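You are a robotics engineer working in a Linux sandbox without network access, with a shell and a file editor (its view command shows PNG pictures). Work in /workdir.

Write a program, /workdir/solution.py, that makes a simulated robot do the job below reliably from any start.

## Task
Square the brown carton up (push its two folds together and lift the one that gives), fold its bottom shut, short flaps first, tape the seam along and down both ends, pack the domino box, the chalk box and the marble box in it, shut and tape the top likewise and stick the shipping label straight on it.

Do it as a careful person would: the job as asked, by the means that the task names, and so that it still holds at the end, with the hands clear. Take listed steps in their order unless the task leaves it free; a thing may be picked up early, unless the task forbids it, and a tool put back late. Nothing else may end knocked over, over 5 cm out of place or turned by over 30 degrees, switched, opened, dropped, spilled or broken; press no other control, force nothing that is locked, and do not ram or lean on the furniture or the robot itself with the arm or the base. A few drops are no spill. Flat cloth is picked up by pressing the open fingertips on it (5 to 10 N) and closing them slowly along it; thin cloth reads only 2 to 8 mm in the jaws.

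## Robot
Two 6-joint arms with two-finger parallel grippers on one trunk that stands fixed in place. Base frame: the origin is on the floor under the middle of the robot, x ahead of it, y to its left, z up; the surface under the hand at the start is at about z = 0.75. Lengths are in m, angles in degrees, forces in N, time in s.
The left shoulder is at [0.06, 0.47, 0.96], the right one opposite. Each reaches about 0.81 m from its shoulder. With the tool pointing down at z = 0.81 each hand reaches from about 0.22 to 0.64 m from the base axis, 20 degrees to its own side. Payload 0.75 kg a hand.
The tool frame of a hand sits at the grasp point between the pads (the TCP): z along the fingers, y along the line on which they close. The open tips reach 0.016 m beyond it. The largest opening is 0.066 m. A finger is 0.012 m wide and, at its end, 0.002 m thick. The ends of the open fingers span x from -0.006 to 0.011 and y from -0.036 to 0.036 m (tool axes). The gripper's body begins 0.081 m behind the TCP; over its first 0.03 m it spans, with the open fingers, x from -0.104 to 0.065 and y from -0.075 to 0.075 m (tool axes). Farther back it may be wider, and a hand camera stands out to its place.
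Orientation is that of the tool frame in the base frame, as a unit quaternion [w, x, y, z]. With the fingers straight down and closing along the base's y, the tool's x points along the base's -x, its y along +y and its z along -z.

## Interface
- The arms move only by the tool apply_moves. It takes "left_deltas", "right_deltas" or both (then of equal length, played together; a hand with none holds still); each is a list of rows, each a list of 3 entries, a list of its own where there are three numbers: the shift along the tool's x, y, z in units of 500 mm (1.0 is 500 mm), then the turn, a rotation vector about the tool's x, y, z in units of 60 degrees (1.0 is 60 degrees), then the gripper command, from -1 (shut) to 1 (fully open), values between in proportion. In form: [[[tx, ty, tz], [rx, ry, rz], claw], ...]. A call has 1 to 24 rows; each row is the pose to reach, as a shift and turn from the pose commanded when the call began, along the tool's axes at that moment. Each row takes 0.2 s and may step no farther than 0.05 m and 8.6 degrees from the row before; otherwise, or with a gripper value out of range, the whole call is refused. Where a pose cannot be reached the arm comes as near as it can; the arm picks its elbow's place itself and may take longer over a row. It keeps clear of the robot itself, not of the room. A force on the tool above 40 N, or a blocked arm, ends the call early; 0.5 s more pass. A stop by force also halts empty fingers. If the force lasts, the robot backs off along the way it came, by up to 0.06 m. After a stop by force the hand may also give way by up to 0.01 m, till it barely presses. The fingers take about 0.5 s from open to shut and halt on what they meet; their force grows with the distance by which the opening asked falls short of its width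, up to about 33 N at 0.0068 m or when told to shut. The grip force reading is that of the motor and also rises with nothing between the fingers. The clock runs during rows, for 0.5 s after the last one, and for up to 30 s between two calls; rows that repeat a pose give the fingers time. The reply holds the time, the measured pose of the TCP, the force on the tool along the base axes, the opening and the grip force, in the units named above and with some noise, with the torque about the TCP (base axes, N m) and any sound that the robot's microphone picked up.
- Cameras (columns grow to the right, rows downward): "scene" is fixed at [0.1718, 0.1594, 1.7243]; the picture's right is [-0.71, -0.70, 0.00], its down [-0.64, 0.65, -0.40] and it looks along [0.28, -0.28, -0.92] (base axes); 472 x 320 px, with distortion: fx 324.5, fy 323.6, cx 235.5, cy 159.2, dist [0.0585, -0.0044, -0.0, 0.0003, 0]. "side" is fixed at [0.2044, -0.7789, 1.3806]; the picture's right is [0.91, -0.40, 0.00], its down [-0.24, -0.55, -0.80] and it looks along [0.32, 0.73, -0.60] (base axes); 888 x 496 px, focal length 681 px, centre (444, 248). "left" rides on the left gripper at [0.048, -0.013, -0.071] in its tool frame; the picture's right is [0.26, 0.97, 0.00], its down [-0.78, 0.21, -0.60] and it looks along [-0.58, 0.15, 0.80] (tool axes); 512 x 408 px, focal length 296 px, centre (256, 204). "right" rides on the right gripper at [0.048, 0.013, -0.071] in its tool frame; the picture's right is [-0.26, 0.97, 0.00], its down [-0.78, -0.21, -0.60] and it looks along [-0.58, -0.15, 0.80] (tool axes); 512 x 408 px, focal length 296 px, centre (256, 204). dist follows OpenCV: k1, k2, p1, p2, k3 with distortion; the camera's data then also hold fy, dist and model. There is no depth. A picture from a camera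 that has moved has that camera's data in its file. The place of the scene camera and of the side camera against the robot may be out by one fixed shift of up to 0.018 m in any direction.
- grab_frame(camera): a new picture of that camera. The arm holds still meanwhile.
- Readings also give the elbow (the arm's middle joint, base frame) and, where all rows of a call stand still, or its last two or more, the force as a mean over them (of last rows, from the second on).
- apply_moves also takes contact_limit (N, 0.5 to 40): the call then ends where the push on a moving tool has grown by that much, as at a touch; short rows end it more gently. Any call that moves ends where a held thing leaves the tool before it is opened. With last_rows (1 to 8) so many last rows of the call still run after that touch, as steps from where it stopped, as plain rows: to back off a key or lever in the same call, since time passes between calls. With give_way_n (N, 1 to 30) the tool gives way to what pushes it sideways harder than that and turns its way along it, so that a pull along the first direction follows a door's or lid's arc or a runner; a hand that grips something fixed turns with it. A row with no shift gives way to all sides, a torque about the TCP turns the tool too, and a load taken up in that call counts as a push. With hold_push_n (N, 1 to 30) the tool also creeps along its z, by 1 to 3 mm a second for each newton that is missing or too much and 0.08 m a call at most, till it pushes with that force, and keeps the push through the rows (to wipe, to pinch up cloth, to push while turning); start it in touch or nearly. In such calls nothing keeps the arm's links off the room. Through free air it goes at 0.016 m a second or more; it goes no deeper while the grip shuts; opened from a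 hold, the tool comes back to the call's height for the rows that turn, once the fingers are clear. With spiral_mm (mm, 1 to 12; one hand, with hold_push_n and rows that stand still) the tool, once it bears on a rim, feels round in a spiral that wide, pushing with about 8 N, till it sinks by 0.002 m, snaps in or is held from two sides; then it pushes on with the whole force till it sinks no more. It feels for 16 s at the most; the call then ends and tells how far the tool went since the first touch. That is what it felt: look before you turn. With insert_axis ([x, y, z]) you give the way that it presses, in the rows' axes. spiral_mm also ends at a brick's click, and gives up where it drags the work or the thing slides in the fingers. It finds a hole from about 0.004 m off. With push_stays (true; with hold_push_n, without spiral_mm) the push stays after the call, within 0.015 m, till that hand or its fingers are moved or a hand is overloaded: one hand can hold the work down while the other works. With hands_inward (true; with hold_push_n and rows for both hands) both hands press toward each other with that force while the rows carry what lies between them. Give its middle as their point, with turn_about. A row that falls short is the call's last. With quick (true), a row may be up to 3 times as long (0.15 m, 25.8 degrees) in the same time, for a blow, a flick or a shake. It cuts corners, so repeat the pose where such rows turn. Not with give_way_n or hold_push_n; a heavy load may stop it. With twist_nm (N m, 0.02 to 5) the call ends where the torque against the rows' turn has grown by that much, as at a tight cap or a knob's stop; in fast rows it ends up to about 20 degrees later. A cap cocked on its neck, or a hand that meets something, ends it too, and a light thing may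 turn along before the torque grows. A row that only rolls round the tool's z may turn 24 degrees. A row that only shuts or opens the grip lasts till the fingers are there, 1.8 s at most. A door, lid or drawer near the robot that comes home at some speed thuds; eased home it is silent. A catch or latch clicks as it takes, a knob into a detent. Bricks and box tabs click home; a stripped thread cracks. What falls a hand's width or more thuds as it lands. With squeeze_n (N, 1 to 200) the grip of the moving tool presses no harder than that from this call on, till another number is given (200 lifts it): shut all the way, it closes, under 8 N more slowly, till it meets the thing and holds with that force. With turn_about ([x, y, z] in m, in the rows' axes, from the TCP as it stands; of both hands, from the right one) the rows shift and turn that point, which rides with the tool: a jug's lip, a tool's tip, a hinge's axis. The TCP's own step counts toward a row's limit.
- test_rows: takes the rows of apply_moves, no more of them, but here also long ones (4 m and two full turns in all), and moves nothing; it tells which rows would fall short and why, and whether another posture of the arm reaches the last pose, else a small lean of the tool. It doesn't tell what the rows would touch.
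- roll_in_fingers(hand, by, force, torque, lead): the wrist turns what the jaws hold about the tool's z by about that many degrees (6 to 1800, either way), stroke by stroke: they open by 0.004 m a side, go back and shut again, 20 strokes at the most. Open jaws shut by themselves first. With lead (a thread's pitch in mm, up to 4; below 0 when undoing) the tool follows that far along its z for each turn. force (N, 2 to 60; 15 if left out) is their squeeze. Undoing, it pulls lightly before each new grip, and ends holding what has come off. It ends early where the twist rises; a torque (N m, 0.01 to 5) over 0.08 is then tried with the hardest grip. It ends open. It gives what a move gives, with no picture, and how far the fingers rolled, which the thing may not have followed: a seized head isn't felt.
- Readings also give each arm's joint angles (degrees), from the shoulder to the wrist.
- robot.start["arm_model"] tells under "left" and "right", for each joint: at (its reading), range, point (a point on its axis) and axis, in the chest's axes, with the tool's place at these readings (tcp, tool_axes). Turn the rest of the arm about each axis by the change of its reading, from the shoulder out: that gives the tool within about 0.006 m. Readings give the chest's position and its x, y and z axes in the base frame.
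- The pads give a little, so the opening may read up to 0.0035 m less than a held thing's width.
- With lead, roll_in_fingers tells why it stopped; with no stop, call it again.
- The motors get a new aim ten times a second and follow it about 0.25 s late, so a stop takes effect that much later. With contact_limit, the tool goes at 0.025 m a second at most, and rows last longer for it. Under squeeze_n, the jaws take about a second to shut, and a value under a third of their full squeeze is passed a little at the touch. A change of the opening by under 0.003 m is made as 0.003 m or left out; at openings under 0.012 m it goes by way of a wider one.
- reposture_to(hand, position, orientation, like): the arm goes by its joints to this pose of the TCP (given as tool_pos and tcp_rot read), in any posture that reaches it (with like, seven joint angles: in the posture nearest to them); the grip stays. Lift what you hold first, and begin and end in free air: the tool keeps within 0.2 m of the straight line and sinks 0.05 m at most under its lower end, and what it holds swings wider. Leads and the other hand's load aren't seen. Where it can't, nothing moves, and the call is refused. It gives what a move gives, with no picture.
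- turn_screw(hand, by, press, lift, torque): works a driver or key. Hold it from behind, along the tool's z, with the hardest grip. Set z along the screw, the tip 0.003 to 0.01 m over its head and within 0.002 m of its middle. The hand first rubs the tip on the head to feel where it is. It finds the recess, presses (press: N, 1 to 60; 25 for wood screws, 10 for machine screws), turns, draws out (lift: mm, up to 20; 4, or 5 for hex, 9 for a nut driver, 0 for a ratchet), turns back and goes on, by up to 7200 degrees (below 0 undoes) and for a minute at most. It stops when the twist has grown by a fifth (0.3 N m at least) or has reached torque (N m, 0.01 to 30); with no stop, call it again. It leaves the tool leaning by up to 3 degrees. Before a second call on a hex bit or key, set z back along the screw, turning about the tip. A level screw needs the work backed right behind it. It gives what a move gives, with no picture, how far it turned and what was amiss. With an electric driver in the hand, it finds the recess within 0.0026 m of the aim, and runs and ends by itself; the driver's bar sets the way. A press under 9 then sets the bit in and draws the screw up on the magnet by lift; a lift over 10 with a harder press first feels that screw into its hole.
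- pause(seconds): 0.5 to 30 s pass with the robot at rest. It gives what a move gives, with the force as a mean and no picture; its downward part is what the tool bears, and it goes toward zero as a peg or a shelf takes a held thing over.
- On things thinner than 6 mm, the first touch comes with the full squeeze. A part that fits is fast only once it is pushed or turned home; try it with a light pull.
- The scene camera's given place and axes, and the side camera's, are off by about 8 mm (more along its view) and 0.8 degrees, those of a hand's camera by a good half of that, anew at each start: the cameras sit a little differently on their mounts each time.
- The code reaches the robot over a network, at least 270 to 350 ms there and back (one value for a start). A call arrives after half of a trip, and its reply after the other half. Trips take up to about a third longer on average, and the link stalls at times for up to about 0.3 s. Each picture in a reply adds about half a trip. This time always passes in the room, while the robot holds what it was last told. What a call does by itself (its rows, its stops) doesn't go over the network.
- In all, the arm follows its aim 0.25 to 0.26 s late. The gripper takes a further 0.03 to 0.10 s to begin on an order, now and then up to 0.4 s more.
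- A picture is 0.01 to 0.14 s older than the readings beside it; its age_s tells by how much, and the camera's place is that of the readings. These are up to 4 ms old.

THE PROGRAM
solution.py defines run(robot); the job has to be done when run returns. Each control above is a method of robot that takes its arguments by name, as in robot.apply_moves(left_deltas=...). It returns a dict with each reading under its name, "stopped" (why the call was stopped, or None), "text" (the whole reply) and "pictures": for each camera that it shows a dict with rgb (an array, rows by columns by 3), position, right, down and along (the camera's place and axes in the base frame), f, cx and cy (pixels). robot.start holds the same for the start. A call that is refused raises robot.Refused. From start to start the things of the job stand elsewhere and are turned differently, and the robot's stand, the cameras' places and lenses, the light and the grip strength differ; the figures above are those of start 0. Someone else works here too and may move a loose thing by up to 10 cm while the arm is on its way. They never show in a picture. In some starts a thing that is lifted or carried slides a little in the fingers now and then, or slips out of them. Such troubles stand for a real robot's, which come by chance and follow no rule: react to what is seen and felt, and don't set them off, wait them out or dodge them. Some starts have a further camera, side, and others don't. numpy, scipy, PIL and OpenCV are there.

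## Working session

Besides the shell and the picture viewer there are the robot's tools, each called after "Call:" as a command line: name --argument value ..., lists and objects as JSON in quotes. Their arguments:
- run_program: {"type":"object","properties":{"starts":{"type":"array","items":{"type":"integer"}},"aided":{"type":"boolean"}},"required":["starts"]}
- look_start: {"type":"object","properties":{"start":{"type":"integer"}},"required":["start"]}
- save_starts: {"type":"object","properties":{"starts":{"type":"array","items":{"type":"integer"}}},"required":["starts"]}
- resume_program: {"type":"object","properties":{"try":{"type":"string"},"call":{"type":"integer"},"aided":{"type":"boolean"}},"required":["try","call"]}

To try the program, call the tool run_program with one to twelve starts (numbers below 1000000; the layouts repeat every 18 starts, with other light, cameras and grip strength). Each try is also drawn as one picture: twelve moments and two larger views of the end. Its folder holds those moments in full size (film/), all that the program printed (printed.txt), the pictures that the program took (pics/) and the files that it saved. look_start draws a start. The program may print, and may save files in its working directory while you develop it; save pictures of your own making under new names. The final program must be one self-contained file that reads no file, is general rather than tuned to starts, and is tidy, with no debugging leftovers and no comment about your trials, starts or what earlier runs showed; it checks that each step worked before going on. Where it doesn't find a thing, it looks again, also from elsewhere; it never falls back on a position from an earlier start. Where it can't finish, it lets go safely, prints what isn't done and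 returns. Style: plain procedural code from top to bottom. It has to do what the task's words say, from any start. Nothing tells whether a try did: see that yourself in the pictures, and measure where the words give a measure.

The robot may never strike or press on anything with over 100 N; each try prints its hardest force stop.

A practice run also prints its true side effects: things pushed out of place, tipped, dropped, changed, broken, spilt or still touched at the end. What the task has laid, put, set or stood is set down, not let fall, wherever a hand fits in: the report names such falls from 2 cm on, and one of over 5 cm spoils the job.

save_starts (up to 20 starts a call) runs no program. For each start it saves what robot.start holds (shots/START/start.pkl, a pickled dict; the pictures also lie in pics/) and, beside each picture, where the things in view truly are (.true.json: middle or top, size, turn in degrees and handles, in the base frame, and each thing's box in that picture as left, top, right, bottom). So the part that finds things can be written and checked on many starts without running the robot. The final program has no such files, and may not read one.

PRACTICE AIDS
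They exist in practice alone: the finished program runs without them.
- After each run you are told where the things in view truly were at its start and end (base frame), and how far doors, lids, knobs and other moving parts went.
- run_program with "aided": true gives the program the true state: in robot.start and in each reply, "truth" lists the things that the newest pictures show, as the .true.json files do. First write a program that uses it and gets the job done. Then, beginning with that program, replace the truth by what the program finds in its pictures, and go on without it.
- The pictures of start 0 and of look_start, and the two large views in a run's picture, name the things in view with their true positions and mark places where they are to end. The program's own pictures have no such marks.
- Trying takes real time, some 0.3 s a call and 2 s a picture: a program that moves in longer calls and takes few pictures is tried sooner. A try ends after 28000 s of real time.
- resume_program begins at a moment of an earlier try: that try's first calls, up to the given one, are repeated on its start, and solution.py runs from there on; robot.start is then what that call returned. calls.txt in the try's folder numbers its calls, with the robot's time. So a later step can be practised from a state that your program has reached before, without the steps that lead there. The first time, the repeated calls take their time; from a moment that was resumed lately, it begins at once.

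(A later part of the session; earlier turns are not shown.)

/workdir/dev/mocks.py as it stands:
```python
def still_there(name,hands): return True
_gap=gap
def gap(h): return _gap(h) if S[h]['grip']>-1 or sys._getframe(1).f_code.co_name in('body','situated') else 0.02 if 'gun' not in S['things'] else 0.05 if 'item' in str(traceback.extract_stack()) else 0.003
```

```bash
cd /workdir && wc -l src/*.py dev/dbg.py dev/dry.py dev/mocks.py dev/u.py && cat src/a_base.py
```

```text
  347 src/a_base.py
  163 src/b_calib.py
  177 src/c_room.py
  202 src/d_vision.py
   97 src/e_things.py
  141 src/f_look.py
  131 src/g_square.py
   74 src/h_turn.py
  117 src/i_fold.py
  125 src/j_tape.py
   63 dev/dbg.py
   45 dev/dry.py
    3 dev/mocks.py
   34 dev/u.py
 1719 total
from itertools import product

import cv2
import numpy as np
from scipy.sparse.csgraph import dijkstra
from scipy.spatial.distance import cdist
from scipy.spatial.transform import Rotation

HANDS = ('left', 'right')
X, Y, Z = np.eye(3)
S = {}          # what is known: the robot, its last readings, its calibration, the things


class Failed(Exception):
    """A step of the job that could not be done."""


def check(condition, complaint):
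    if not condition:
        raise Failed(complaint)


# ---------------------------------------------------------------- geometry

def sind(a):
    return np.sin(np.radians(a))


def cosd(a):
    return np.cos(np.radians(a))


def norm(v):
    return float(np.linalg.norm(v))


def unit(v):
    return np.asarray(v, float) / norm(v)


def ramp(x, a, b):
    """Goes from 0 at a to 1 at b."""
    return np.clip((x - a) / (b - a), 0, 1)


def wrap(a, period=360):
    return (a + period / 2) % period - period / 2


def heading(a):
    return np.array([cosd(a), sind(a), 0.0])


def yaw_of(v):
    return float(np.degrees(np.arctan2(v[1], v[0])))


def turn(degrees):
    """Rotation matrix of a rotation vector in degrees."""
    return cv2.Rodrigues(np.radians(np.array(degrees, float)))[0]


def turn_of(R):
    return np.degrees(Rotation.from_matrix(R).as_rotvec())


def axes_zy(z, y):
    """Tool axes with the fingers along z, closing as near along y as can be."""
    z = unit(z)
    y = unit(y - z * np.dot(y, z))
    return np.column_stack([np.cross(y, z), y, z])


def axes_zx(z, x):
    z = unit(z)
    x = unit(x - z * np.dot(x, z))
    return np.column_stack([x, np.cross(z, x), z])


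def placed(point, R, offset):
    """The tool pose that brings the tool's point `offset` to `point`."""
    return point - R @ np.asarray(offset, float), R


def shifted(target, by):
    """A pose with its grip, shifted and without any push."""
    return (target[0] + by, *target[1:3])


def backed(target, far, width=0.04):
    """A pose drawn back along the fingers, with these open."""
    return target[0] - target[1][:, 2] * far, target[1], claw(width)


# ---------------------------------------------------------------- the arms

LIMITS = np.array([[-175, 175], [-104, 70], [2, 178], [-175, 175], [-105, 126], [-175, 175]], float)
STIFFNESS = np.array([3.7, 3.7, 3.7, 0.9, 1.7, 0.18])      # N m for a degree
UPPER, FORE, HAND, BEND = 0.30594, 0.3, 0.1997, 11.31
SIDE = {'left': -1, 'right': 1}
OTHER = {'left': 'right', 'right': 'left'}
TIP = 0.016


def about_z(a):
    c, s = cosd(a), sind(a)
    return np.array([[c, -s, 0], [s, c, 0], [0, 0, 1.0]])


def about_y(a):
    c, s = cosd(a), sind(a)
    return np.array([[c, 0, s], [0, 1.0, 0], [-s, 0, c]])


def shoulder(hand):
    return np.array([0.06, -SIDE[hand] * 0.47, 0.96])


def links(hand, q):
    """Elbow, wrist, TCP and tool axes at the joint angles q."""
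    s = SIDE[hand]
    A = about_z(s * q[0])
    B = A @ about_y(q[1] + q[2])
    R = B @ about_z(s * q[3]) @ about_y(q[4]) @ about_z(s * q[5])
    elbow = shoulder(hand) + A @ about_y(q[1] + BEND)[:, 2] * UPPER
    wrist = elbow + B[:, 2] * FORE
    return elbow, wrist, wrist + R[:, 2] * HAND, R


def forward(hand, q):
    return links(hand, q)[2:]


def inverse(hand, p, R, near=None, margin=0.0):
    """Joint angles for a tool pose, in the posture nearest to `near`; None if there are none."""
    s = SIDE[hand]
    d = p - R[:, 2] * HAND - shoulder(hand)
    reach = norm(d)
    if not 0.1 < reach < UPPER + FORE - 0.002 - margin * 0.002:
        return None
    azimuth = yaw_of(d)
    down = np.degrees(np.arccos(d[2] / reach))
    q2 = down - BEND - np.degrees(np.arccos((UPPER ** 2 + reach ** 2 - FORE ** 2) / (2 * UPPER * reach)))
    pitch = down + np.degrees(np.arccos((FORE ** 2 + reach ** 2 - UPPER ** 2) / (2 * FORE * reach)))
    W = (about_z(azimuth) @ about_y(pitch)).T @ R
    found = []
    for f in (1, -1):
        q = np.array([s * azimuth, q2, pitch - q2, s * yaw_of(f * W[:, 2]),
                      f * np.degrees(np.arccos(np.clip(W[2, 2], -1, 1))), s * yaw_of([-f * W[2, 0], f * W[2, 1]])])
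        if (q >= LIMITS[:, 0] + margin).all() and (q <= LIMITS[:, 1] - margin).all():
            found.append(q)
    near = np.array([30, 0, 90, 0, 90, 0]) if near is None else near
    return min(found, key=lambda q: np.abs(q - near).sum()) if found else None


def read_pose(hand):
    w, x, y, z = S['read'][hand + '_tcp_rot']
    return np.array(S['read'][hand + '_tool_pos']), Rotation.from_quat([x, y, z, w]).as_matrix()


def read_joints(hand):
    coarse = np.delete(S['read'][hand + '_joint angles'], 2)
    fine = inverse(hand, *read_pose(hand), near=coarse)
    return coarse if fine is None or np.abs(fine - coarse).max() > 0.5 else fine


def joints(hand):
    """The true joint angles: the readings plus their calibrated offsets."""
    return read_joints(hand) + S[hand]['offset']


def pose(hand):
    return forward(hand, joints(hand))


def aim(hand):
    """What the hand was last told: position, axes, grip and push."""
    return (*forward(hand, S[hand]['aim']), S[hand]['grip'], S[hand]['push'])


def gap(hand):
    return S['read'][hand + '_finger_gap']


def claw(width):
    return float(np.clip(2 * width / 0.066 - 1, -1, 1))


def call(name, **arguments):
    reply = getattr(S['robot'], name)(**arguments)
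    if 'time' in reply:
        S['read'] = reply
        S['snapped'] |= 'snap' in reply['text']
    return reply


def trailing(hand, q, way):
    """How far the soft joints stay behind their command when they move in the senses `way`."""
    elbow, wrist, tcp, _ = links(hand, q)
    out = heading(SIDE[hand] * q[0])
    load = 9.81 * np.dot(0.85 * elbow + 0.99 * wrist + 0.36 * tcp - 2.2 * shoulder(hand), out)
    friction = np.array([0.17, 0.1 + 0.16 * load, 0.32, 0.23, 0.29, 0.23]) * S[hand]['friction']
    return friction * way + np.array([0, -0.06 - 0.17 * load, -0.5, 0.05, 0.12, 0])


def yielding(hand, q, forces):
    """How far the soft joints give way where the hand exerts forces: a list of (force, its point in tool axes)."""
    elbow, wrist, tcp, R = links(hand, q)
    s = SIDE[hand]
    across, fore = about_z(s * q[0])[:, 1], unit(wrist - elbow)
    axes = np.array([s * Z, across, across, s * fore, turn(fore * s * q[3]) @ across, s * R[:, 2]])
    origins = np.array([shoulder(hand), shoulder(hand), elbow, wrist, wrist, wrist])
    return sum((axes * np.cross(tcp + R @ point - origins, force)).sum(1) for force, point in forces) / STIFFNESS


def sync(hand):
    """Command the pose where the arm stands, so that the commanded pose is known exactly."""
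    reading = S['read']
    S[hand].update(command=read_pose(hand), aim=joints(hand), way=np.zeros(6), push=np.zeros(3))
    try:
        call('reposture_to', hand=hand, position=list(reading[hand + '_tool_pos']),
             orientation=list(reading[hand + '_tcp_rot']), like=list(reading[hand + '_joint angles']))
    except S['robot'].Refused:
        pass


def rows_of(hand, commands):
    p0, R0 = S[hand]['command']
    return [[(R0.T @ (p - p0) / 0.5).tolist(), (turn_of(R0.T @ R) / 60).tolist(), float(g)] for p, R, g in commands]


def empty(hand):
    """Note that a hand holds nothing and pushes with its fingertips."""
    S[hand].update(point=np.array([0, 0, TIP]), weight=(np.zeros(3), np.zeros(3)), load=None)


def play(tracks, **options):
    """Run lists of (true joint angles, grip, push) for one or both arms. False if the robot stopped early."""
    commands = {hand: [] for hand in tracks}
    last = {hand: S[hand]['command'] for hand in tracks}
    for hand in tracks:
        S[hand]['aim'] = joints(hand)
    for k in range(max(len(track) for track in tracks.values())):
        goal, parts = {}, 1
        for hand, track in tracks.items():
            q, grip, push = track[min(k, len(track) - 1)]
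            arm = S[hand]
            arm['way'] = np.clip(arm['way'] + (q - arm['aim']) / 0.25, -1, 1)
            arm.update(aim=q, grip=grip, push=push)
            given = yielding(hand, q, [(push, arm['point']), arm['weight']])
            p, R = forward(hand, q - arm['offset'] + trailing(hand, q, arm['way']) + given)
            goal[hand] = p, turn_of(last[hand][1].T @ R)
            parts = max(parts, int(norm(p - last[hand][0]) / 0.049) + 1, int(norm(goal[hand][1]) / 8.4) + 1)
        for hand, (p, spin) in goal.items():
            p0, R0 = last[hand]
            commands[hand] += [(p0 + (p - p0) * i / parts, R0 @ turn(spin * i / parts), S[hand]['grip'])
                               for i in range(1, parts + 1)]
            last[hand] = commands[hand][-1][:2]
    for k in range(0, len(commands[hand]), 24):
        reply = call('apply_moves', **{h + '_deltas': rows_of(h, c[k:k + 24]) for h, c in commands.items()}, **options)
        for hand in tracks:
            S[hand]['command'] = commands[hand][k:k + 24][-1][:2]
        if reply['stopped'] or 'out of reach' in reply['text']:
            for hand in tracks:
                sync(hand)
            return False
    return True


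def track_of(hand, poses):
    """Joint angles, grip and push along a list of (position, axes[, grip[, push]])."""
    q, grip, track = S[hand]['aim'], S[hand]['grip'], []
    for target in poses:
        q, before = inverse(hand, target[0], target[1], near=q), q
        if q is None or (track and np.abs(q - before).max() > 60):
            raise Failed(f'the {hand} hand cannot reach {np.round(target[0], 3)}')
        grip = target[2] if len(target) > 2 else grip
        track.append((q, grip, target[3] if len(target) > 3 else np.zeros(3)))
    return track


def follow(hold=0, left=None, right=None, **options):
    """Move along lists of poses, one for each row."""
    lists = {hand: poses for hand, poses in zip(HANDS, (left, right)) if poses}
    return play({hand: track_of(hand, poses + poses[-1:] * hold) for hand, poses in lists.items()}, **options)


def between(a, b, count):
    """Poses from a to b. The grip is b's from the first; a push grows or fades on the way."""
    spin = turn_of(a[1].T @ b[1])
    pushes = [end[3] if len(end) > 3 else np.zeros(3) for end in (a, b)]
    return [(a[0] + (b[0] - a[0]) * f, a[1] @ turn(spin * f), *b[2:3],
             *([pushes[0] + (pushes[1] - pushes[0]) * f] if len(b) > 2 else [])) for f in np.arange(1, count + 1) / count]


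def rows_needed(a, b, step):
    return int(max(norm(b[0] - a[0]) / step, norm(turn_of(a[1].T @ b[1])) / min(7, step * 250))) + 1


def move(left=None, right=None, step=0.035, **options):
    """Move one or both tools in a straight line to (position, axes[, grip])."""
    goals = {hand: goal for hand, goal in zip(HANDS, (left, right)) if goal is not None}
    count = max(rows_needed(aim(hand), goal, step) for hand, goal in goals.items())
    return follow(**{hand: between(aim(hand), goal, count) for hand, goal in goals.items()}, **options)


def shift(hand, by, push=None, **options):
    p, R, grip, _ = aim(hand)
    return move(**{hand: (p + by, R, grip, np.zeros(3) if push is None else push)}, **options)


def sweep(poses_at, a, b, step, **options):
    """Move along the poses that a function gives by hand, for values from a to b."""
    poses = [poses_at(value) for value in np.linspace(a, b, int(abs(b - a) / step + 0.99) + 1)[1:]]
    return follow(**{hand: [both[hand] for both in poses] for hand in poses[0]}, **options)


def move_exactly(step=0.004, **goals):
    """Move to poses in free air and make up for what the arms fall short. Gives that extra way by hand."""
    extra = {hand: np.zeros(3) for hand in goals}
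    for _ in range(3):
        move(**{hand: shifted(goal, extra[hand]) for hand, goal in goals.items()}, step=step, hold=1)
        misses = {hand: goal[0] - pose(hand)[0] for hand, goal in goals.items()}
        if max(map(norm, misses.values())) < 0.0012:
            break
        extra = {hand: np.clip(extra[hand] + 0.7 * misses[hand], -0.006, 0.006) for hand in goals}
    return extra


def set_grip(hand, grip, hold=2, **options):
    return play({hand: [(S[hand]['aim'], grip, S[hand]['push'])] * (1 + hold)}, **options)


def joint_track(hand, way, grip, step):
    """Rows that lead by the joints through a list of joint angles."""
    track, grip = [], S[hand]['grip'] if grip is None else grip
    for a, b in zip([S[hand]['aim'], *way], way):
        poses = [forward(hand, q) for q in np.linspace(a, b, 11)]
        count = 10 * max(max(norm(m[0] - n[0]) / step, norm(turn_of(m[1].T @ n[1])) / (190 * step))
                         for m, n in zip(poses, poses[1:]))
        count = int(max(count, np.abs(b - a).max() / 12)) + 1
        track += [(q, grip, np.zeros(3)) for q in np.linspace(a, b, count + 1)[1:]]
    return track


def swing_joints(hand, way, grip=None, step=0.04):
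    return play({hand: joint_track(hand, way, grip, step)})
```

```bash
cd /workdir && cat src/c_room.py
```

```text
# ---------------------------------------------------------------- room to move

def block(centre, size, R=np.eye(3)):
    return np.array(centre, float), R, np.array(size, float) / 2


def outline(low, high, spacing=0.022):
    """Points along the edges of a box."""
    lines = [np.linspace(a, b, int(abs(b - a) / spacing) + 2) for a, b in zip(low, high)]
    grid = np.stack(np.meshgrid(*lines, indexing='ij'), -1).reshape(-1, 3)
    return grid[((grid == np.array(low)) | (grid == np.array(high))).sum(1) >= 2]


TRUNK = [block([-0.07, 0, 0.80], [0.5, 1.4, 0.06]), block([0, 0, 1.3], [0.07, 0.07, 1.0])]
HOUSING = np.vstack([outline([-0.017, -0.075, -0.097], [0.017, 0.075, -0.078]),
                     outline([0.02, -0.03, -0.092], [0.068, 0.03, -0.068]),
                     outline([-0.104, -0.026, -0.14], [-0.035, 0.026, -0.09]),
                     outline([-0.035, -0.028, -0.24], [0.028, 0.028, -0.1], 0.035)])
FINGER = np.array([[x, y, z] for z, xs, ys in ((0.016, (-0.003, 0.008), (0.002,)), (-0.003, (-0.01, 0.013), (0, 0.01)),
                                               (-0.022, (-0.018, 0.019), (0, 0.018)), (-0.04, (-0.025, 0.025), (0.005, 0.025)),
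                                               (-0.06, (-0.025, 0.025), (0.005, 0.03))) for x in xs for y in ys])
FINGER_ROOT = np.array([[-0.03, 0.0, -0.085], [-0.03, 0.05, -0.085], [0.02, 0.04, -0.05]])
PARKED = {'left': np.array([25.0, -25, 125, 0, 75, 20]), 'right': np.array([25.0, -25, 125, 0, 75, 20])}


def gripper_points(width):
    finger = FINGER + [0, width / 2, 0]
    return np.vstack([finger, finger * [1, -1, 1], HOUSING])


def body(hand, q, grip=None):
    """Points on a hand, its forearm and what it holds, with a radius for each."""
    elbow, wrist, p, R = links(hand, q)
    points = gripper_points(gap(hand) if grip is None else (grip + 1) * 0.033)
    points = p + (points if S[hand]['load'] is None else np.vstack([points, S[hand]['load']])) @ R.T
    return np.vstack([points, np.linspace(wrist, elbow, 9)]), np.r_[np.zeros(len(points)), np.full(9, 0.045)]


def room(*without):
    """The blocks of everything known to stand around."""
    boxes = TRUNK + [block([0.7, 0, S['table'] - 0.05], [1.2, 2, 0.1])] * ('table' not in without)
    return boxes + [box for name in S['things'] if name not in without for box in shape_at(name)[1]]


def clearance(solid, boxes):
    """The smallest distance of a body from the blocks; below zero where it is in one."""
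    centres, axes, halves = map(np.array, zip(*boxes))
    d = np.abs((solid[0] - centres[:, None]) @ axes) - halves[:, None]
    return float((np.linalg.norm(np.maximum(d, 0), axis=-1) + np.minimum(d.max(-1), 0) - solid[1]).min())


def apart(a, b):
    return float((cdist(a[0], b[0]) - a[1][:, None] - b[1]).min())


def joint_way(hand, poses, first):
    """Joint angles along the poses, beginning in the posture nearest to `first`; None where there is no such way."""
    way, q = [], first
    for target in poses:
        q = inverse(hand, target[0], target[1], near=q, margin=4)
        if q is None or (way and np.abs(q - way[-1]).max() > 110):
            return None
        way.append(q)
    return np.array(way)


def ease(way):
    """Degrees that a way keeps from the joints' ends and from a straight wrist or elbow."""
    return float(min((way - LIMITS[:, 0]).min(), (LIMITS[:, 1] - way).min(), np.abs(way[:, 4]).min() - 12,
                     way[:, 2].min() - 25))


def postures(hand, poses):
    """The ways along the poses with the wrist bent either way."""
    ways = {bend: joint_way(hand, poses, np.array([0, 0, 0, 0, 900 * bend, 0])) for bend in (1, -1)}
    return [way for bend, way in ways.items() if way is not None and (bend * way[:, 4] > 12).all()]


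def effort(a, b):
    """About the seconds that it takes from one set of joint angles to another."""
    return np.linalg.norm((a - b) * [1.4, 1.4, 1.2, 0.7, 0.9, 0.7], axis=-1) / 40


def rate(hand, poses, boxes, wanted=0.02):
    """The best posture for a list of poses: what speaks against it (infinite if it cannot be done), and its joint angles."""
    best = np.inf, None
    for way in postures(hand, poses):
        free = min(clearance(body(hand, q, target[2] if len(target) > 2 else None), boxes) for q, target in zip(way, poses))
        cost = (4 * ramp(ease(way), 16, -8) ** 2 + 6 * max(0, 1 - free / wanted) ** 2 + 0.04 * effort(way[0], S[hand]['aim'])
                + 0.2 * (way[0, 4] * S[hand]['aim'][4] < 0))
        if free > 0 and cost < best[0]:
            best = cost, way
    return best


def choose(hand, options, poses_of, boxes, wanted=0.02):
    """Out of (cost, option) pairs the option whose poses suit the arm best, with its joint angles."""
    best = np.inf, None, None
    for price, option in sorted(options, key=lambda pair: pair[0]):
        if price < best[0]:
            cost, way = rate(hand, poses_of(option), boxes, wanted)
            best = min(best, (price + cost, option, way), key=lambda entry: entry[0])
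    if best[2] is None:
        raise Failed(f'the {hand} arm has no room or no reach')
    return best[1:]


def route(hand, goal, grip, without):
    """Joint angles to pass on a free way to the goal; None if there is none. The wrist flips only by itself."""
    start, boxes, other = S[hand]['aim'], room(*without), body(OTHER[hand], joints(OTHER[hand]))

    def free(q):
        solid = body(hand, q, grip)
        return min(clearance(solid, boxes), apart(solid, other) - 0.01)

    def passable(a, b):
        return all(free(q) > min(0.03, *(room_there + 0.05 * effort(q, end) for end, room_there in ends)) - 0.004
                   for q in np.linspace(a, b, int(effort(a, b) * 14) + 2))

    ends, nodes, flips = [(q, free(q)) for q in (start, goal)], [start, goal], []
    if start[4] * goal[4] > 0 and passable(start, goal):
        return [goal]
    for q in (start, goal):
        p, R = forward(hand, q)
        nodes += [inverse(hand, p + by * far, R, q, 6) for by in (Z, -R[:, 2], Z - R[:, 2]) for far in (0.05, 0.11)]
    nodes = nodes[:2] + [q for q in nodes[2:] if q is not None and abs(q[4]) > 16]
    random = np.random.default_rng(0)
    for k in range(500):
        q = start + (goal - start) * random.uniform() + random.normal([0, -15, 5, 0, 0, 0], 12 + k / 15)
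        q = np.clip(q, LIMITS[:, 0] + 12, LIMITS[:, 1] - 12)
        q[4] = 18 if start[4] * goal[4] < 0 and k % 2 else q[4]
        if len(nodes) < 120 and abs(q[4]) >= 18 and q[2] > 35 and free(q) > 0.04:
            flips += [len(nodes)] if q[4] == 18 else []
            nodes += [q, q * [1, 1, 1, 1, -1, 1]] if q[4] == 18 else [q]
    nodes = np.array(nodes)
    cost = np.where(nodes[:, None, 4] * nodes[:, 4] > 0, effort(nodes[:, None], nodes) + 0.3, 0)
    for k in flips:
        cost[k, k + 1] = cost[k + 1, k] = 1
    passed = set()
    for _ in range(600):
        before, path = dijkstra(cost, indices=0, return_predecessors=True)[1], [1]
        if before[1] < 0:
            return None
        while path[0]:
            path.insert(0, before[path[0]])
        for a, b in zip(path, path[1:]):
            if (a, b) not in passed and not passable(nodes[a], nodes[b]):
                cost[a, b] = cost[b, a] = 0
                break
            passed.add((a, b))
        else:
            return list(nodes[path[1:]])


def travel(hand, goal, grip=None, without=(), step=0.04):
    """Take an arm to the joint angles `goal`, clear of everything known."""
    for _ in range(3):
        way = route(hand, goal, grip, without)
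        if way is None:
            raise Failed(f'the {hand} arm finds no free way')
        if swing_joints(hand, way, grip, step) and np.abs(joints(hand) - goal).max() < 12:
            return
        sync(hand)
    raise Failed(f'the {hand} arm is held up on its way')


def park(hand):
    travel(hand, PARKED[hand])


def make_room(hand, way):
    """Park the other arm if it stands near the way of this one."""
    other = body(OTHER[hand], joints(OTHER[hand]))
    if min(apart(body(hand, q), other) for q in way) < 0.05:
        park(OTHER[hand])
```

```bash
cd /workdir && cat src/d_vision.py src/e_things.py
```

```text
# ---------------------------------------------------------------- fitting shapes to pictures

def line_edges(*corners, piece=0.02):
    """A chain of straight lines cut into short pieces: an array of (start, end)."""
    chains = [np.linspace(a, b, int(norm(np.subtract(b, a)) / piece + 0.7) + 1) for a, b in zip(corners, corners[1:])]
    return np.concatenate([np.stack([chain[:-1], chain[1:]], 1) for chain in chains])


def ring_edges(centre, radius, count):
    points = centre + radius * np.array([heading(a) for a in np.linspace(0, 360, count + 1)])
    return np.stack([points[:-1], points[1:]], 1)


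def block_edges(box):
    centre, R, half = box
    pieces = []
    for k in range(3):
        line = np.linspace(-half[k], half[k], int(half[k] * 100 + 0.63) + 1)[:, None] * R[:, k]
        for i, j in ((1, 1), (1, -1), (-1, 1), (-1, -1)):
            points = centre + line + i * half[k - 1] * R[:, k - 1] + j * half[k - 2] * R[:, k - 2]
            pieces.append(np.stack([points[:-1], points[1:]], 1))
    return np.concatenate(pieces)


def shape_of(blocks):
    """A shape is an array of edge pieces with a list of the blocks that fill it."""
    return np.concatenate([block_edges(box) for box in blocks]), list(blocks)


def moved(shape, p, R):
    return p + shape[0] @ R.T, [(p + R @ centre, R @ axes, half) for centre, axes, half in shape[1]]


def hidden(eye, points, blocks):
    """Which points are hidden from the eye by the blocks."""
    out = np.zeros(len(points), bool)
    for centre, R, half in blocks:
        start, way = (eye - centre) @ R, (points - eye) @ R + 1e-9
        a, b = (0.0004 - half - start) / way, (half - 0.0004 - start) / way
        near, far = np.minimum(a, b).max(1), np.maximum(a, b).min(1)
        out |= (near < far) & (near < 1) & (far > 0)
    return out


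def free_view(shot):
    """The pixels of a picture that show neither the hand's own fingers, nor the other arm, nor a load."""
    if 'free' not in shot:
        free = np.zeros(shot['rgb'].shape[:2], np.uint8)
        free[3:-3, 3:-3] = 1
        for points in shot['masks']:
            points = points[(points - shot['p']) @ shot['R'][:, 2] > 0.008]
            if len(points) > 2:
                hull = cv2.convexHull(np.clip(project(shot, points), -3000, 3000).astype(np.int32))
                cv2.fillConvexPoly(free, hull, 0)
                cv2.polylines(free, [hull], True, 0, 16)
        shot['free'] = free
    return shot['free']


def slopes(shot, blur):
    """The colour steps across the picture's columns and rows, as relative changes."""
    level = np.log(shot['rgb'].astype(np.float32) + 25)
    level = cv2.GaussianBlur(level + 1.5 * (level - level.mean(2, keepdims=True)), (0, 0), blur)
    return [cv2.Sobel(level, cv2.CV_32F, *way, ksize=1) * 1.25 * (blur + 0.5) for way in ((1, 0), (0, 1))]


def sample(image, pixels):
    flat = pixels.reshape(-1, 2).astype(np.float32)
    padded = np.resize(flat, (len(flat) // 1000 + 1, 1000, 2))
    values = cv2.remap(image, padded, None, cv2.INTER_LINEAR).reshape(padded.size // 2, -1)
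    return values[:len(flat)].reshape(pixels.shape[:-1] + values.shape[1:])


def edge_strength(shot, steps, ends, samples=4, most=1.0):
    """How clearly each piece with these ends (..., 2, 2) lies on an edge of the picture, and how much it counts."""
    along = ends[..., 1, :] - ends[..., 0, :]
    length = np.linalg.norm(along, axis=-1) + 1e-6
    pixels = ends[..., :1, :] + (np.arange(samples)[:, None] + 0.5) / samples * along[..., None, :]
    right, down = (sample(image, pixels).mean(-2) for image in steps)
    step = np.linalg.norm(right * along[..., 1:] - down * along[..., :1], axis=-1) / length
    seen = sample(free_view(shot), pixels).min((-1, -2)) * np.minimum(length / 10, 1)
    return (np.log1p(np.minimum(step, most) / 0.03) - 0.7) * seen, seen


def in_sight(shot, shape, others=()):
    middle = shape[0].mean(1)
    return ~hidden(shot['p'], middle, [*shape[1], *others]) & ((middle - shot['p']) @ shot['R'][:, 2] > 0.03)


def best_shots(shots, shape, count):
    """The pictures that show most of a shape."""
    def shown(shot):
        ends = project(shot, shape[0][in_sight(shot, shape)])
        return (sample(free_view(shot), ends).min((1, 2)) * np.linalg.norm(ends[:, 1] - ends[:, 0], axis=1) ** 0.5).sum()
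    return sorted(shots, key=shown, reverse=True)[:count] if len(shots) > count else shots


def distinct(found, keep, angle):
    """The best few places out of (score, x, y, yaw) that differ from each other."""
    best = []
    for _, x, y, yaw in sorted(found, reverse=True):
        if len(best) < keep and all(np.hypot(x - b[0], y - b[1]) > 0.025 or abs(wrap(yaw - b[2])) > angle for b in best):
            best.append((x, y, yaw))
    return best


def edge_places(shots, model, guess, yaws, reach, keep, bare=0.0):
    """The likeliest places of a model within `reach` of a guess and with so much bare table round, going by its edges."""
    line = np.arange(-reach, reach + 0.001, 0.008)
    grid = np.stack(np.meshgrid(line, line, [0], indexing='ij'), -1).reshape(-1, 3)
    grid = grid[bare_round(guess[:3] + grid) >= bare] if bare else grid
    steps, found = [slopes(shot, 3.5) for shot in shots], []
    for yaw in yaws:
        shape, score = model(np.r_[guess[:3], yaw, guess[4:]]), np.zeros(len(grid))
        for shot, step in zip(shots, steps):
            seen = in_sight(shot, shape)
            pieces = shape[0][seen][::1 + seen.sum() // 90]
            if len(pieces):
                ends = project(shot, grid[:, None, None] + pieces).astype(np.float32)
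                score += edge_strength(shot, step, ends, 1, 0.25)[0].sum(1) * seen.sum() / len(pieces)
        found += [(score[k], *(guess[:2] + grid[k, :2]), yaw) for k in np.argsort(-score)[:12]]
    return [np.r_[x, y, guess[2], yaw, guess[4:]] for x, y, yaw in distinct(found, keep, 14)]


def coloured(shot, hue):
    """How well each pixel agrees with a hue in degrees, or with white for None."""
    tone, depth, light = np.moveaxis(cv2.cvtColor(shot['rgb'].astype(np.float32) / 255, cv2.COLOR_RGB2HSV), 2, 0)
    if hue is None:
        return ramp(depth, 0.22, 0.12) * ramp(light, 0.55, 0.7)
    width = 20 if abs(wrap(hue - 20)) < 30 else 32
    return ramp(np.abs(wrap(tone - hue)), width, width / 2) * ramp(depth, 0.12, 0.22) * ramp(light, 0.1, 0.2)


CELL = 0.004
CELLS = np.stack(np.meshgrid(np.arange(0.1, 0.9, CELL), np.arange(-0.85, 0.65, CELL), indexing='ij'), -1)


def bare_round(points):
    """How far the table is bare, or covered by the carton alone, round each point."""
    cells = np.clip(np.round((points[..., :2] - CELLS[0, 0]) / CELL).astype(int), 0, np.array(CELLS.shape[:2]) - 1)
    return S['bare'][cells[..., 0], cells[..., 1]]


def colour_map(shots, hue, z):
    """How well each cell of the level z agrees with a hue, mostly by the pictures that show it steeply and near."""
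    points = np.dstack([CELLS, np.full(CELLS.shape[:2], z)])
    total, count = np.zeros(CELLS.shape[:2]), np.full(CELLS.shape[:2], 0.15)
    for shot in shots:
        pixels = project(shot, points)
        sight = points - shot['p']
        seen = sample(free_view(shot), pixels)[..., 0] * (sight @ shot['R'][:, 2] > 0.03)
        seen = seen * sight[..., 2] ** 2 / (sight ** 2).sum(-1) ** 2
        total, count = total + seen * sample(coloured(shot, hue), pixels)[..., 0], count + seen
    return total / count


def colour_places(shots, hue, z, patches, yaws, keep):
    """The likeliest (x, y, yaw) of a thing whose top at the level z has patches (x, y, length, width) of a hue."""
    picture_of, found = colour_map(shots, hue, z), []
    line = np.arange(-55, 56) * CELL
    around = np.stack(np.meshgrid(line, line, indexing='ij'), -1)
    for yaw in yaws:
        local = around @ about_z(yaw)[:2, :2]
        outside = np.array([(np.abs(local - patch[:2]) - np.divide(patch[2:], 2)).max(-1) for patch in patches])
        inner, rim = outside.min(0) < 0, (outside.min(0) > 0.014) & (outside[0] < 0.034)
        score = cv2.filter2D(picture_of, -1, inner / inner.sum() - 2.5 * rim / rim.sum(), borderType=cv2.BORDER_CONSTANT)
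        peaks = (score > 0.12) & (score == cv2.dilate(score, np.ones((9, 9), np.uint8)))
        found += [(value, *cell, yaw) for value, cell in zip(score[peaks], CELLS[peaks])]
    return distinct(found, keep, 180)


def refine(shots, model, guess, steps, others=(), blurs=(3, 1.6, 1.2, 0.9)):
    """Adjust the parameters of a model that have a step, till its edges lie on the pictures' edges.

    Gives the parameters, the edges' mean strength and their total strength."""
    x, steps = np.array(guess, float), np.diag(steps)[np.nonzero(steps)]
    random, size = np.random.default_rng(0), len(steps)
    for blur in blurs:
        shape, offsets, tables, weights, rates = model(x), np.arange(-15, 16) * blur * 0.4, [], [], []
        changed = np.array([model(x + step)[0].mean(1) for step in steps])
        for shot in shots:
            seen = in_sight(shot, shape, others)
            ends = project(shot, shape[0][seen])
            normal = (ends[:, 1] - ends[:, 0])[:, ::-1] * [1, -1]
            normal /= np.linalg.norm(normal, axis=1)[:, None] + 1e-9
            table, weight = edge_strength(shot, slopes(shot, blur), ends[:, None] + offsets[:, None, None] * normal[:, None, None])
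            rate_of = ((project(shot, changed[:, seen]) - project(shot, shape[0][seen].mean(1))) * normal).sum(-1)
            used = weight[:, 15] > 0
            tables, weights, rates = tables + [table[used]], weights + [weight[used, 15]], rates + [rate_of[:, used]]
        table, rates, kept = np.vstack(tables), np.hstack(rates) / (blur * 0.4), np.zeros((1, size))
        for spread in (blur + 1.5) * 0.82 ** np.arange(20):
            moves = (random.uniform(size=(160, size)) < 3 / size) * random.normal(0, spread, (160, size))
            trials = np.vstack([kept, kept[random.integers(len(kept), size=160)] + moves])
            at = np.clip(15 + trials @ rates, 0, 29.999)
            row, low = np.arange(len(table)), at.astype(int)
            total = (table[row, low] * (1 + low - at) + table[row, low + 1] * (at - low)).sum(1)
            order = np.argsort(0.02 * (trials ** 2).sum(1) - total)
            kept = trials[order[:2 + int(4 * spread)]]
        x = x + kept[0] @ steps
    return x, float(total[order[0]] / max(np.hstack(weights).sum(), 12)), float(total[order[0]])


# ---------------------------------------------------------------- the things of the job

BOARD = 0.006       # the thickness of the boards that things lie on
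WOOD = 32           # the hue of the table and of card
ITEMS = {'domino box': (0.14, 0.05, 0.034), 'chalk box': (0.09, 0.054, 0.028), 'marble box': (0.055, 0.055, 0.045)}
LABEL = np.array([0.057, 0.038, 0.075])         # half its length, half its width, its height on the feeder
ROLL, ROLLER, HANDLE = np.array([[0, 0, 0.029], [0.104, -0.06, 0.029], [-0.127, -0.0255, 0.029]])      # on the lying gun


def rectangle(x0, x1, y0, y1, z):
    return line_edges((x0, y0, z), (x1, y0, z), (x1, y1, z), (x0, y1, z), (x0, y0, z))


SHAPES = {name: shape_of([block(Z * size[2] / 2, size)]) for name, size in ITEMS.items()}
SHAPES['label'] = (np.concatenate([rectangle(-LABEL[0], LABEL[0], -LABEL[1], LABEL[1], LABEL[2]),
                                   rectangle(-0.024, 0.082, -0.057, 0.057, 0.073)[::2]]
                                  + [line_edges((x, y * 0.039, 0.074), (x, y * 0.049, 0.074))
                                     for x in (-0.0325, -0.025) for y in (1, -1)]),
                   [block([0.03, 0, 0.0365], [0.106, 0.116, 0.073]), block([-0.028, 0, 0.072], [0.058, 0.076, 0.002])])
SHAPES['gun'] = (np.concatenate([block_edges(block(HANDLE, [0.13, 0.0215, 0.027])), ring_edges(ROLL + Z * 0.023, 0.0545, 24),
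                                 ring_edges(ROLL + Z * 0.023, 0.038, 20), ring_edges(ROLLER + Z * 0.023, 0.013, 8)]),
                 [block(HANDLE, [0.13, 0.0215, 0.027]), block(ROLLER - Z * 0.004, [0.026, 0.026, 0.05])]
                 + [block(ROLL - Z * 0.004, [0.1, 0.042, 0.05], about_z(a)) for a in (0, 45, 90, 135)])
SHAPES['stand'] = shape_of([block(about_y(30) @ [0.002, 0, 0.1535], [0.004, 0.425, 0.307], about_y(30))])
TOPS = {        # hue, height, patches of that hue, the turn after which these look alike, and after which the thing does
    'domino box': (124, 0.034, [(0, 0, 0.14, 0.05)], 180, 180),
    'chalk box': (214, 0.028, [(0, 0, 0.09, 0.054)], 180, 180),
    'marble box': (272, 0.045, [(0, 0, 0.055, 0.055)], 90, 90),
    'label': (None, LABEL[2], [(0, 0, 0.114, 0.076)], 180, 360),
    'gun': (0, 0.047, [(0, 0, 0.068, 0.068), (*HANDLE[:2], 0.13, 0.024)], 360, 360)}

# A thing's place is (x, y, z, yaw). The carton's goes on: pitch, roll, the angle between its walls, and the
# angles of its flaps (near, far, left, right; upper end first), counted inward from straight.
YAW, PITCH, TILT, SHEAR, NEAR, FAR, LEFT, RIGHT = range(3, 11)
LONG, WIDE, HIGH, FLAP, CARD = 0.11, 0.075, 0.0505, 0.075, 0.0035        # the first three are halves


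def carton_axes(x):
    return about_z(x[YAW]) @ about_y(x[PITCH]) @ turn(X * x[TILT])


def carton_blocks(x):
    """Four walls and eight flaps about the carton's middle, with x along the long walls and z along the folds."""
    side = heading(180 - x[SHEAR])
    out = np.cross(side, Z)
    walls, flaps = [], []
    for end in (1, -1):
        for middle, normal, half, high in ((-X * LONG, -out, WIDE, HIGH - CARD), (X * LONG, out, WIDE, HIGH - CARD),
                                           (side * WIDE, Y, LONG, HIGH), (-side * WIDE, -Y, LONG, HIGH)):
            middle, along, angle = middle + normal * CARD / 2, np.cross(Z, normal), x[NEAR + len(flaps)]
            way = end * Z * cosd(angle) - normal * sind(angle)
            flaps.append(block(middle + end * Z * high + way * FLAP / 2, [CARD, 2 * half - 0.003, FLAP],
                               np.column_stack([np.cross(along, way), along, way])))
            walls.append(block(middle, [CARD, 2 * half, 2 * high], np.column_stack([normal, along, Z])))
    return walls[:4] + flaps


def model_of(name):
    """The function that gives a thing's shape from its place."""
    if name == 'carton':
        return lambda x: moved(shape_of(carton_blocks(x)), x[:3], carton_axes(x))
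    return lambda x: moved(SHAPES[name], x[:3], about_z(x[YAW]))


def shape_at(name):
    return model_of(name)(S['things'][name])


def others_than(name):
    return [box for other in S['things'] if other != name for box in shape_at(other)[1]]


def best_fit(name, shots, guesses, steps):
    """The fit with most edge strength from several guesses: place, mean strength, total strength."""
    model, others = model_of(name), others_than(name)
    fits = [refine(best_shots(shots, model(guess), 6), model, guess, steps, others, (3, 1.6)) for guess in guesses]
    if not fits:
        return None, 0, 0
    x = max(fits, key=lambda fit: fit[1] * fit[2])[0]
    return refine(best_shots(shots, model(x), 6), model, x, steps, others, (1.6, 1.2, 0.9))


def locate(name, shots):
    """Find a box, the label or the gun in pictures. True, with its place noted, if it is there."""
    hue, top, patches, alike, same = TOPS[name]
    z = S['things'][name][2] if name in S['things'] else S['table'] + BOARD
    model, guesses = model_of(name), []
    for x, y, yaw in colour_places(shots, hue, z + top, patches, range(0, alike, 10), 3):
        for guess in np.array([[x, y, z, yaw + more] for more in range(0, same, alike)]):
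            guesses += edge_places(best_shots(shots, model(guess), 4), model, guess, guess[YAW] + np.arange(-24, 25, 4), 0.008, 2)
    x, strength, total = best_fit(name, shots, guesses, [0.001, 0.001, 0.0005, 0.8])
    if strength > 1.9 and total > 30:
        S['things'][name] = x
        return True
    return False
```

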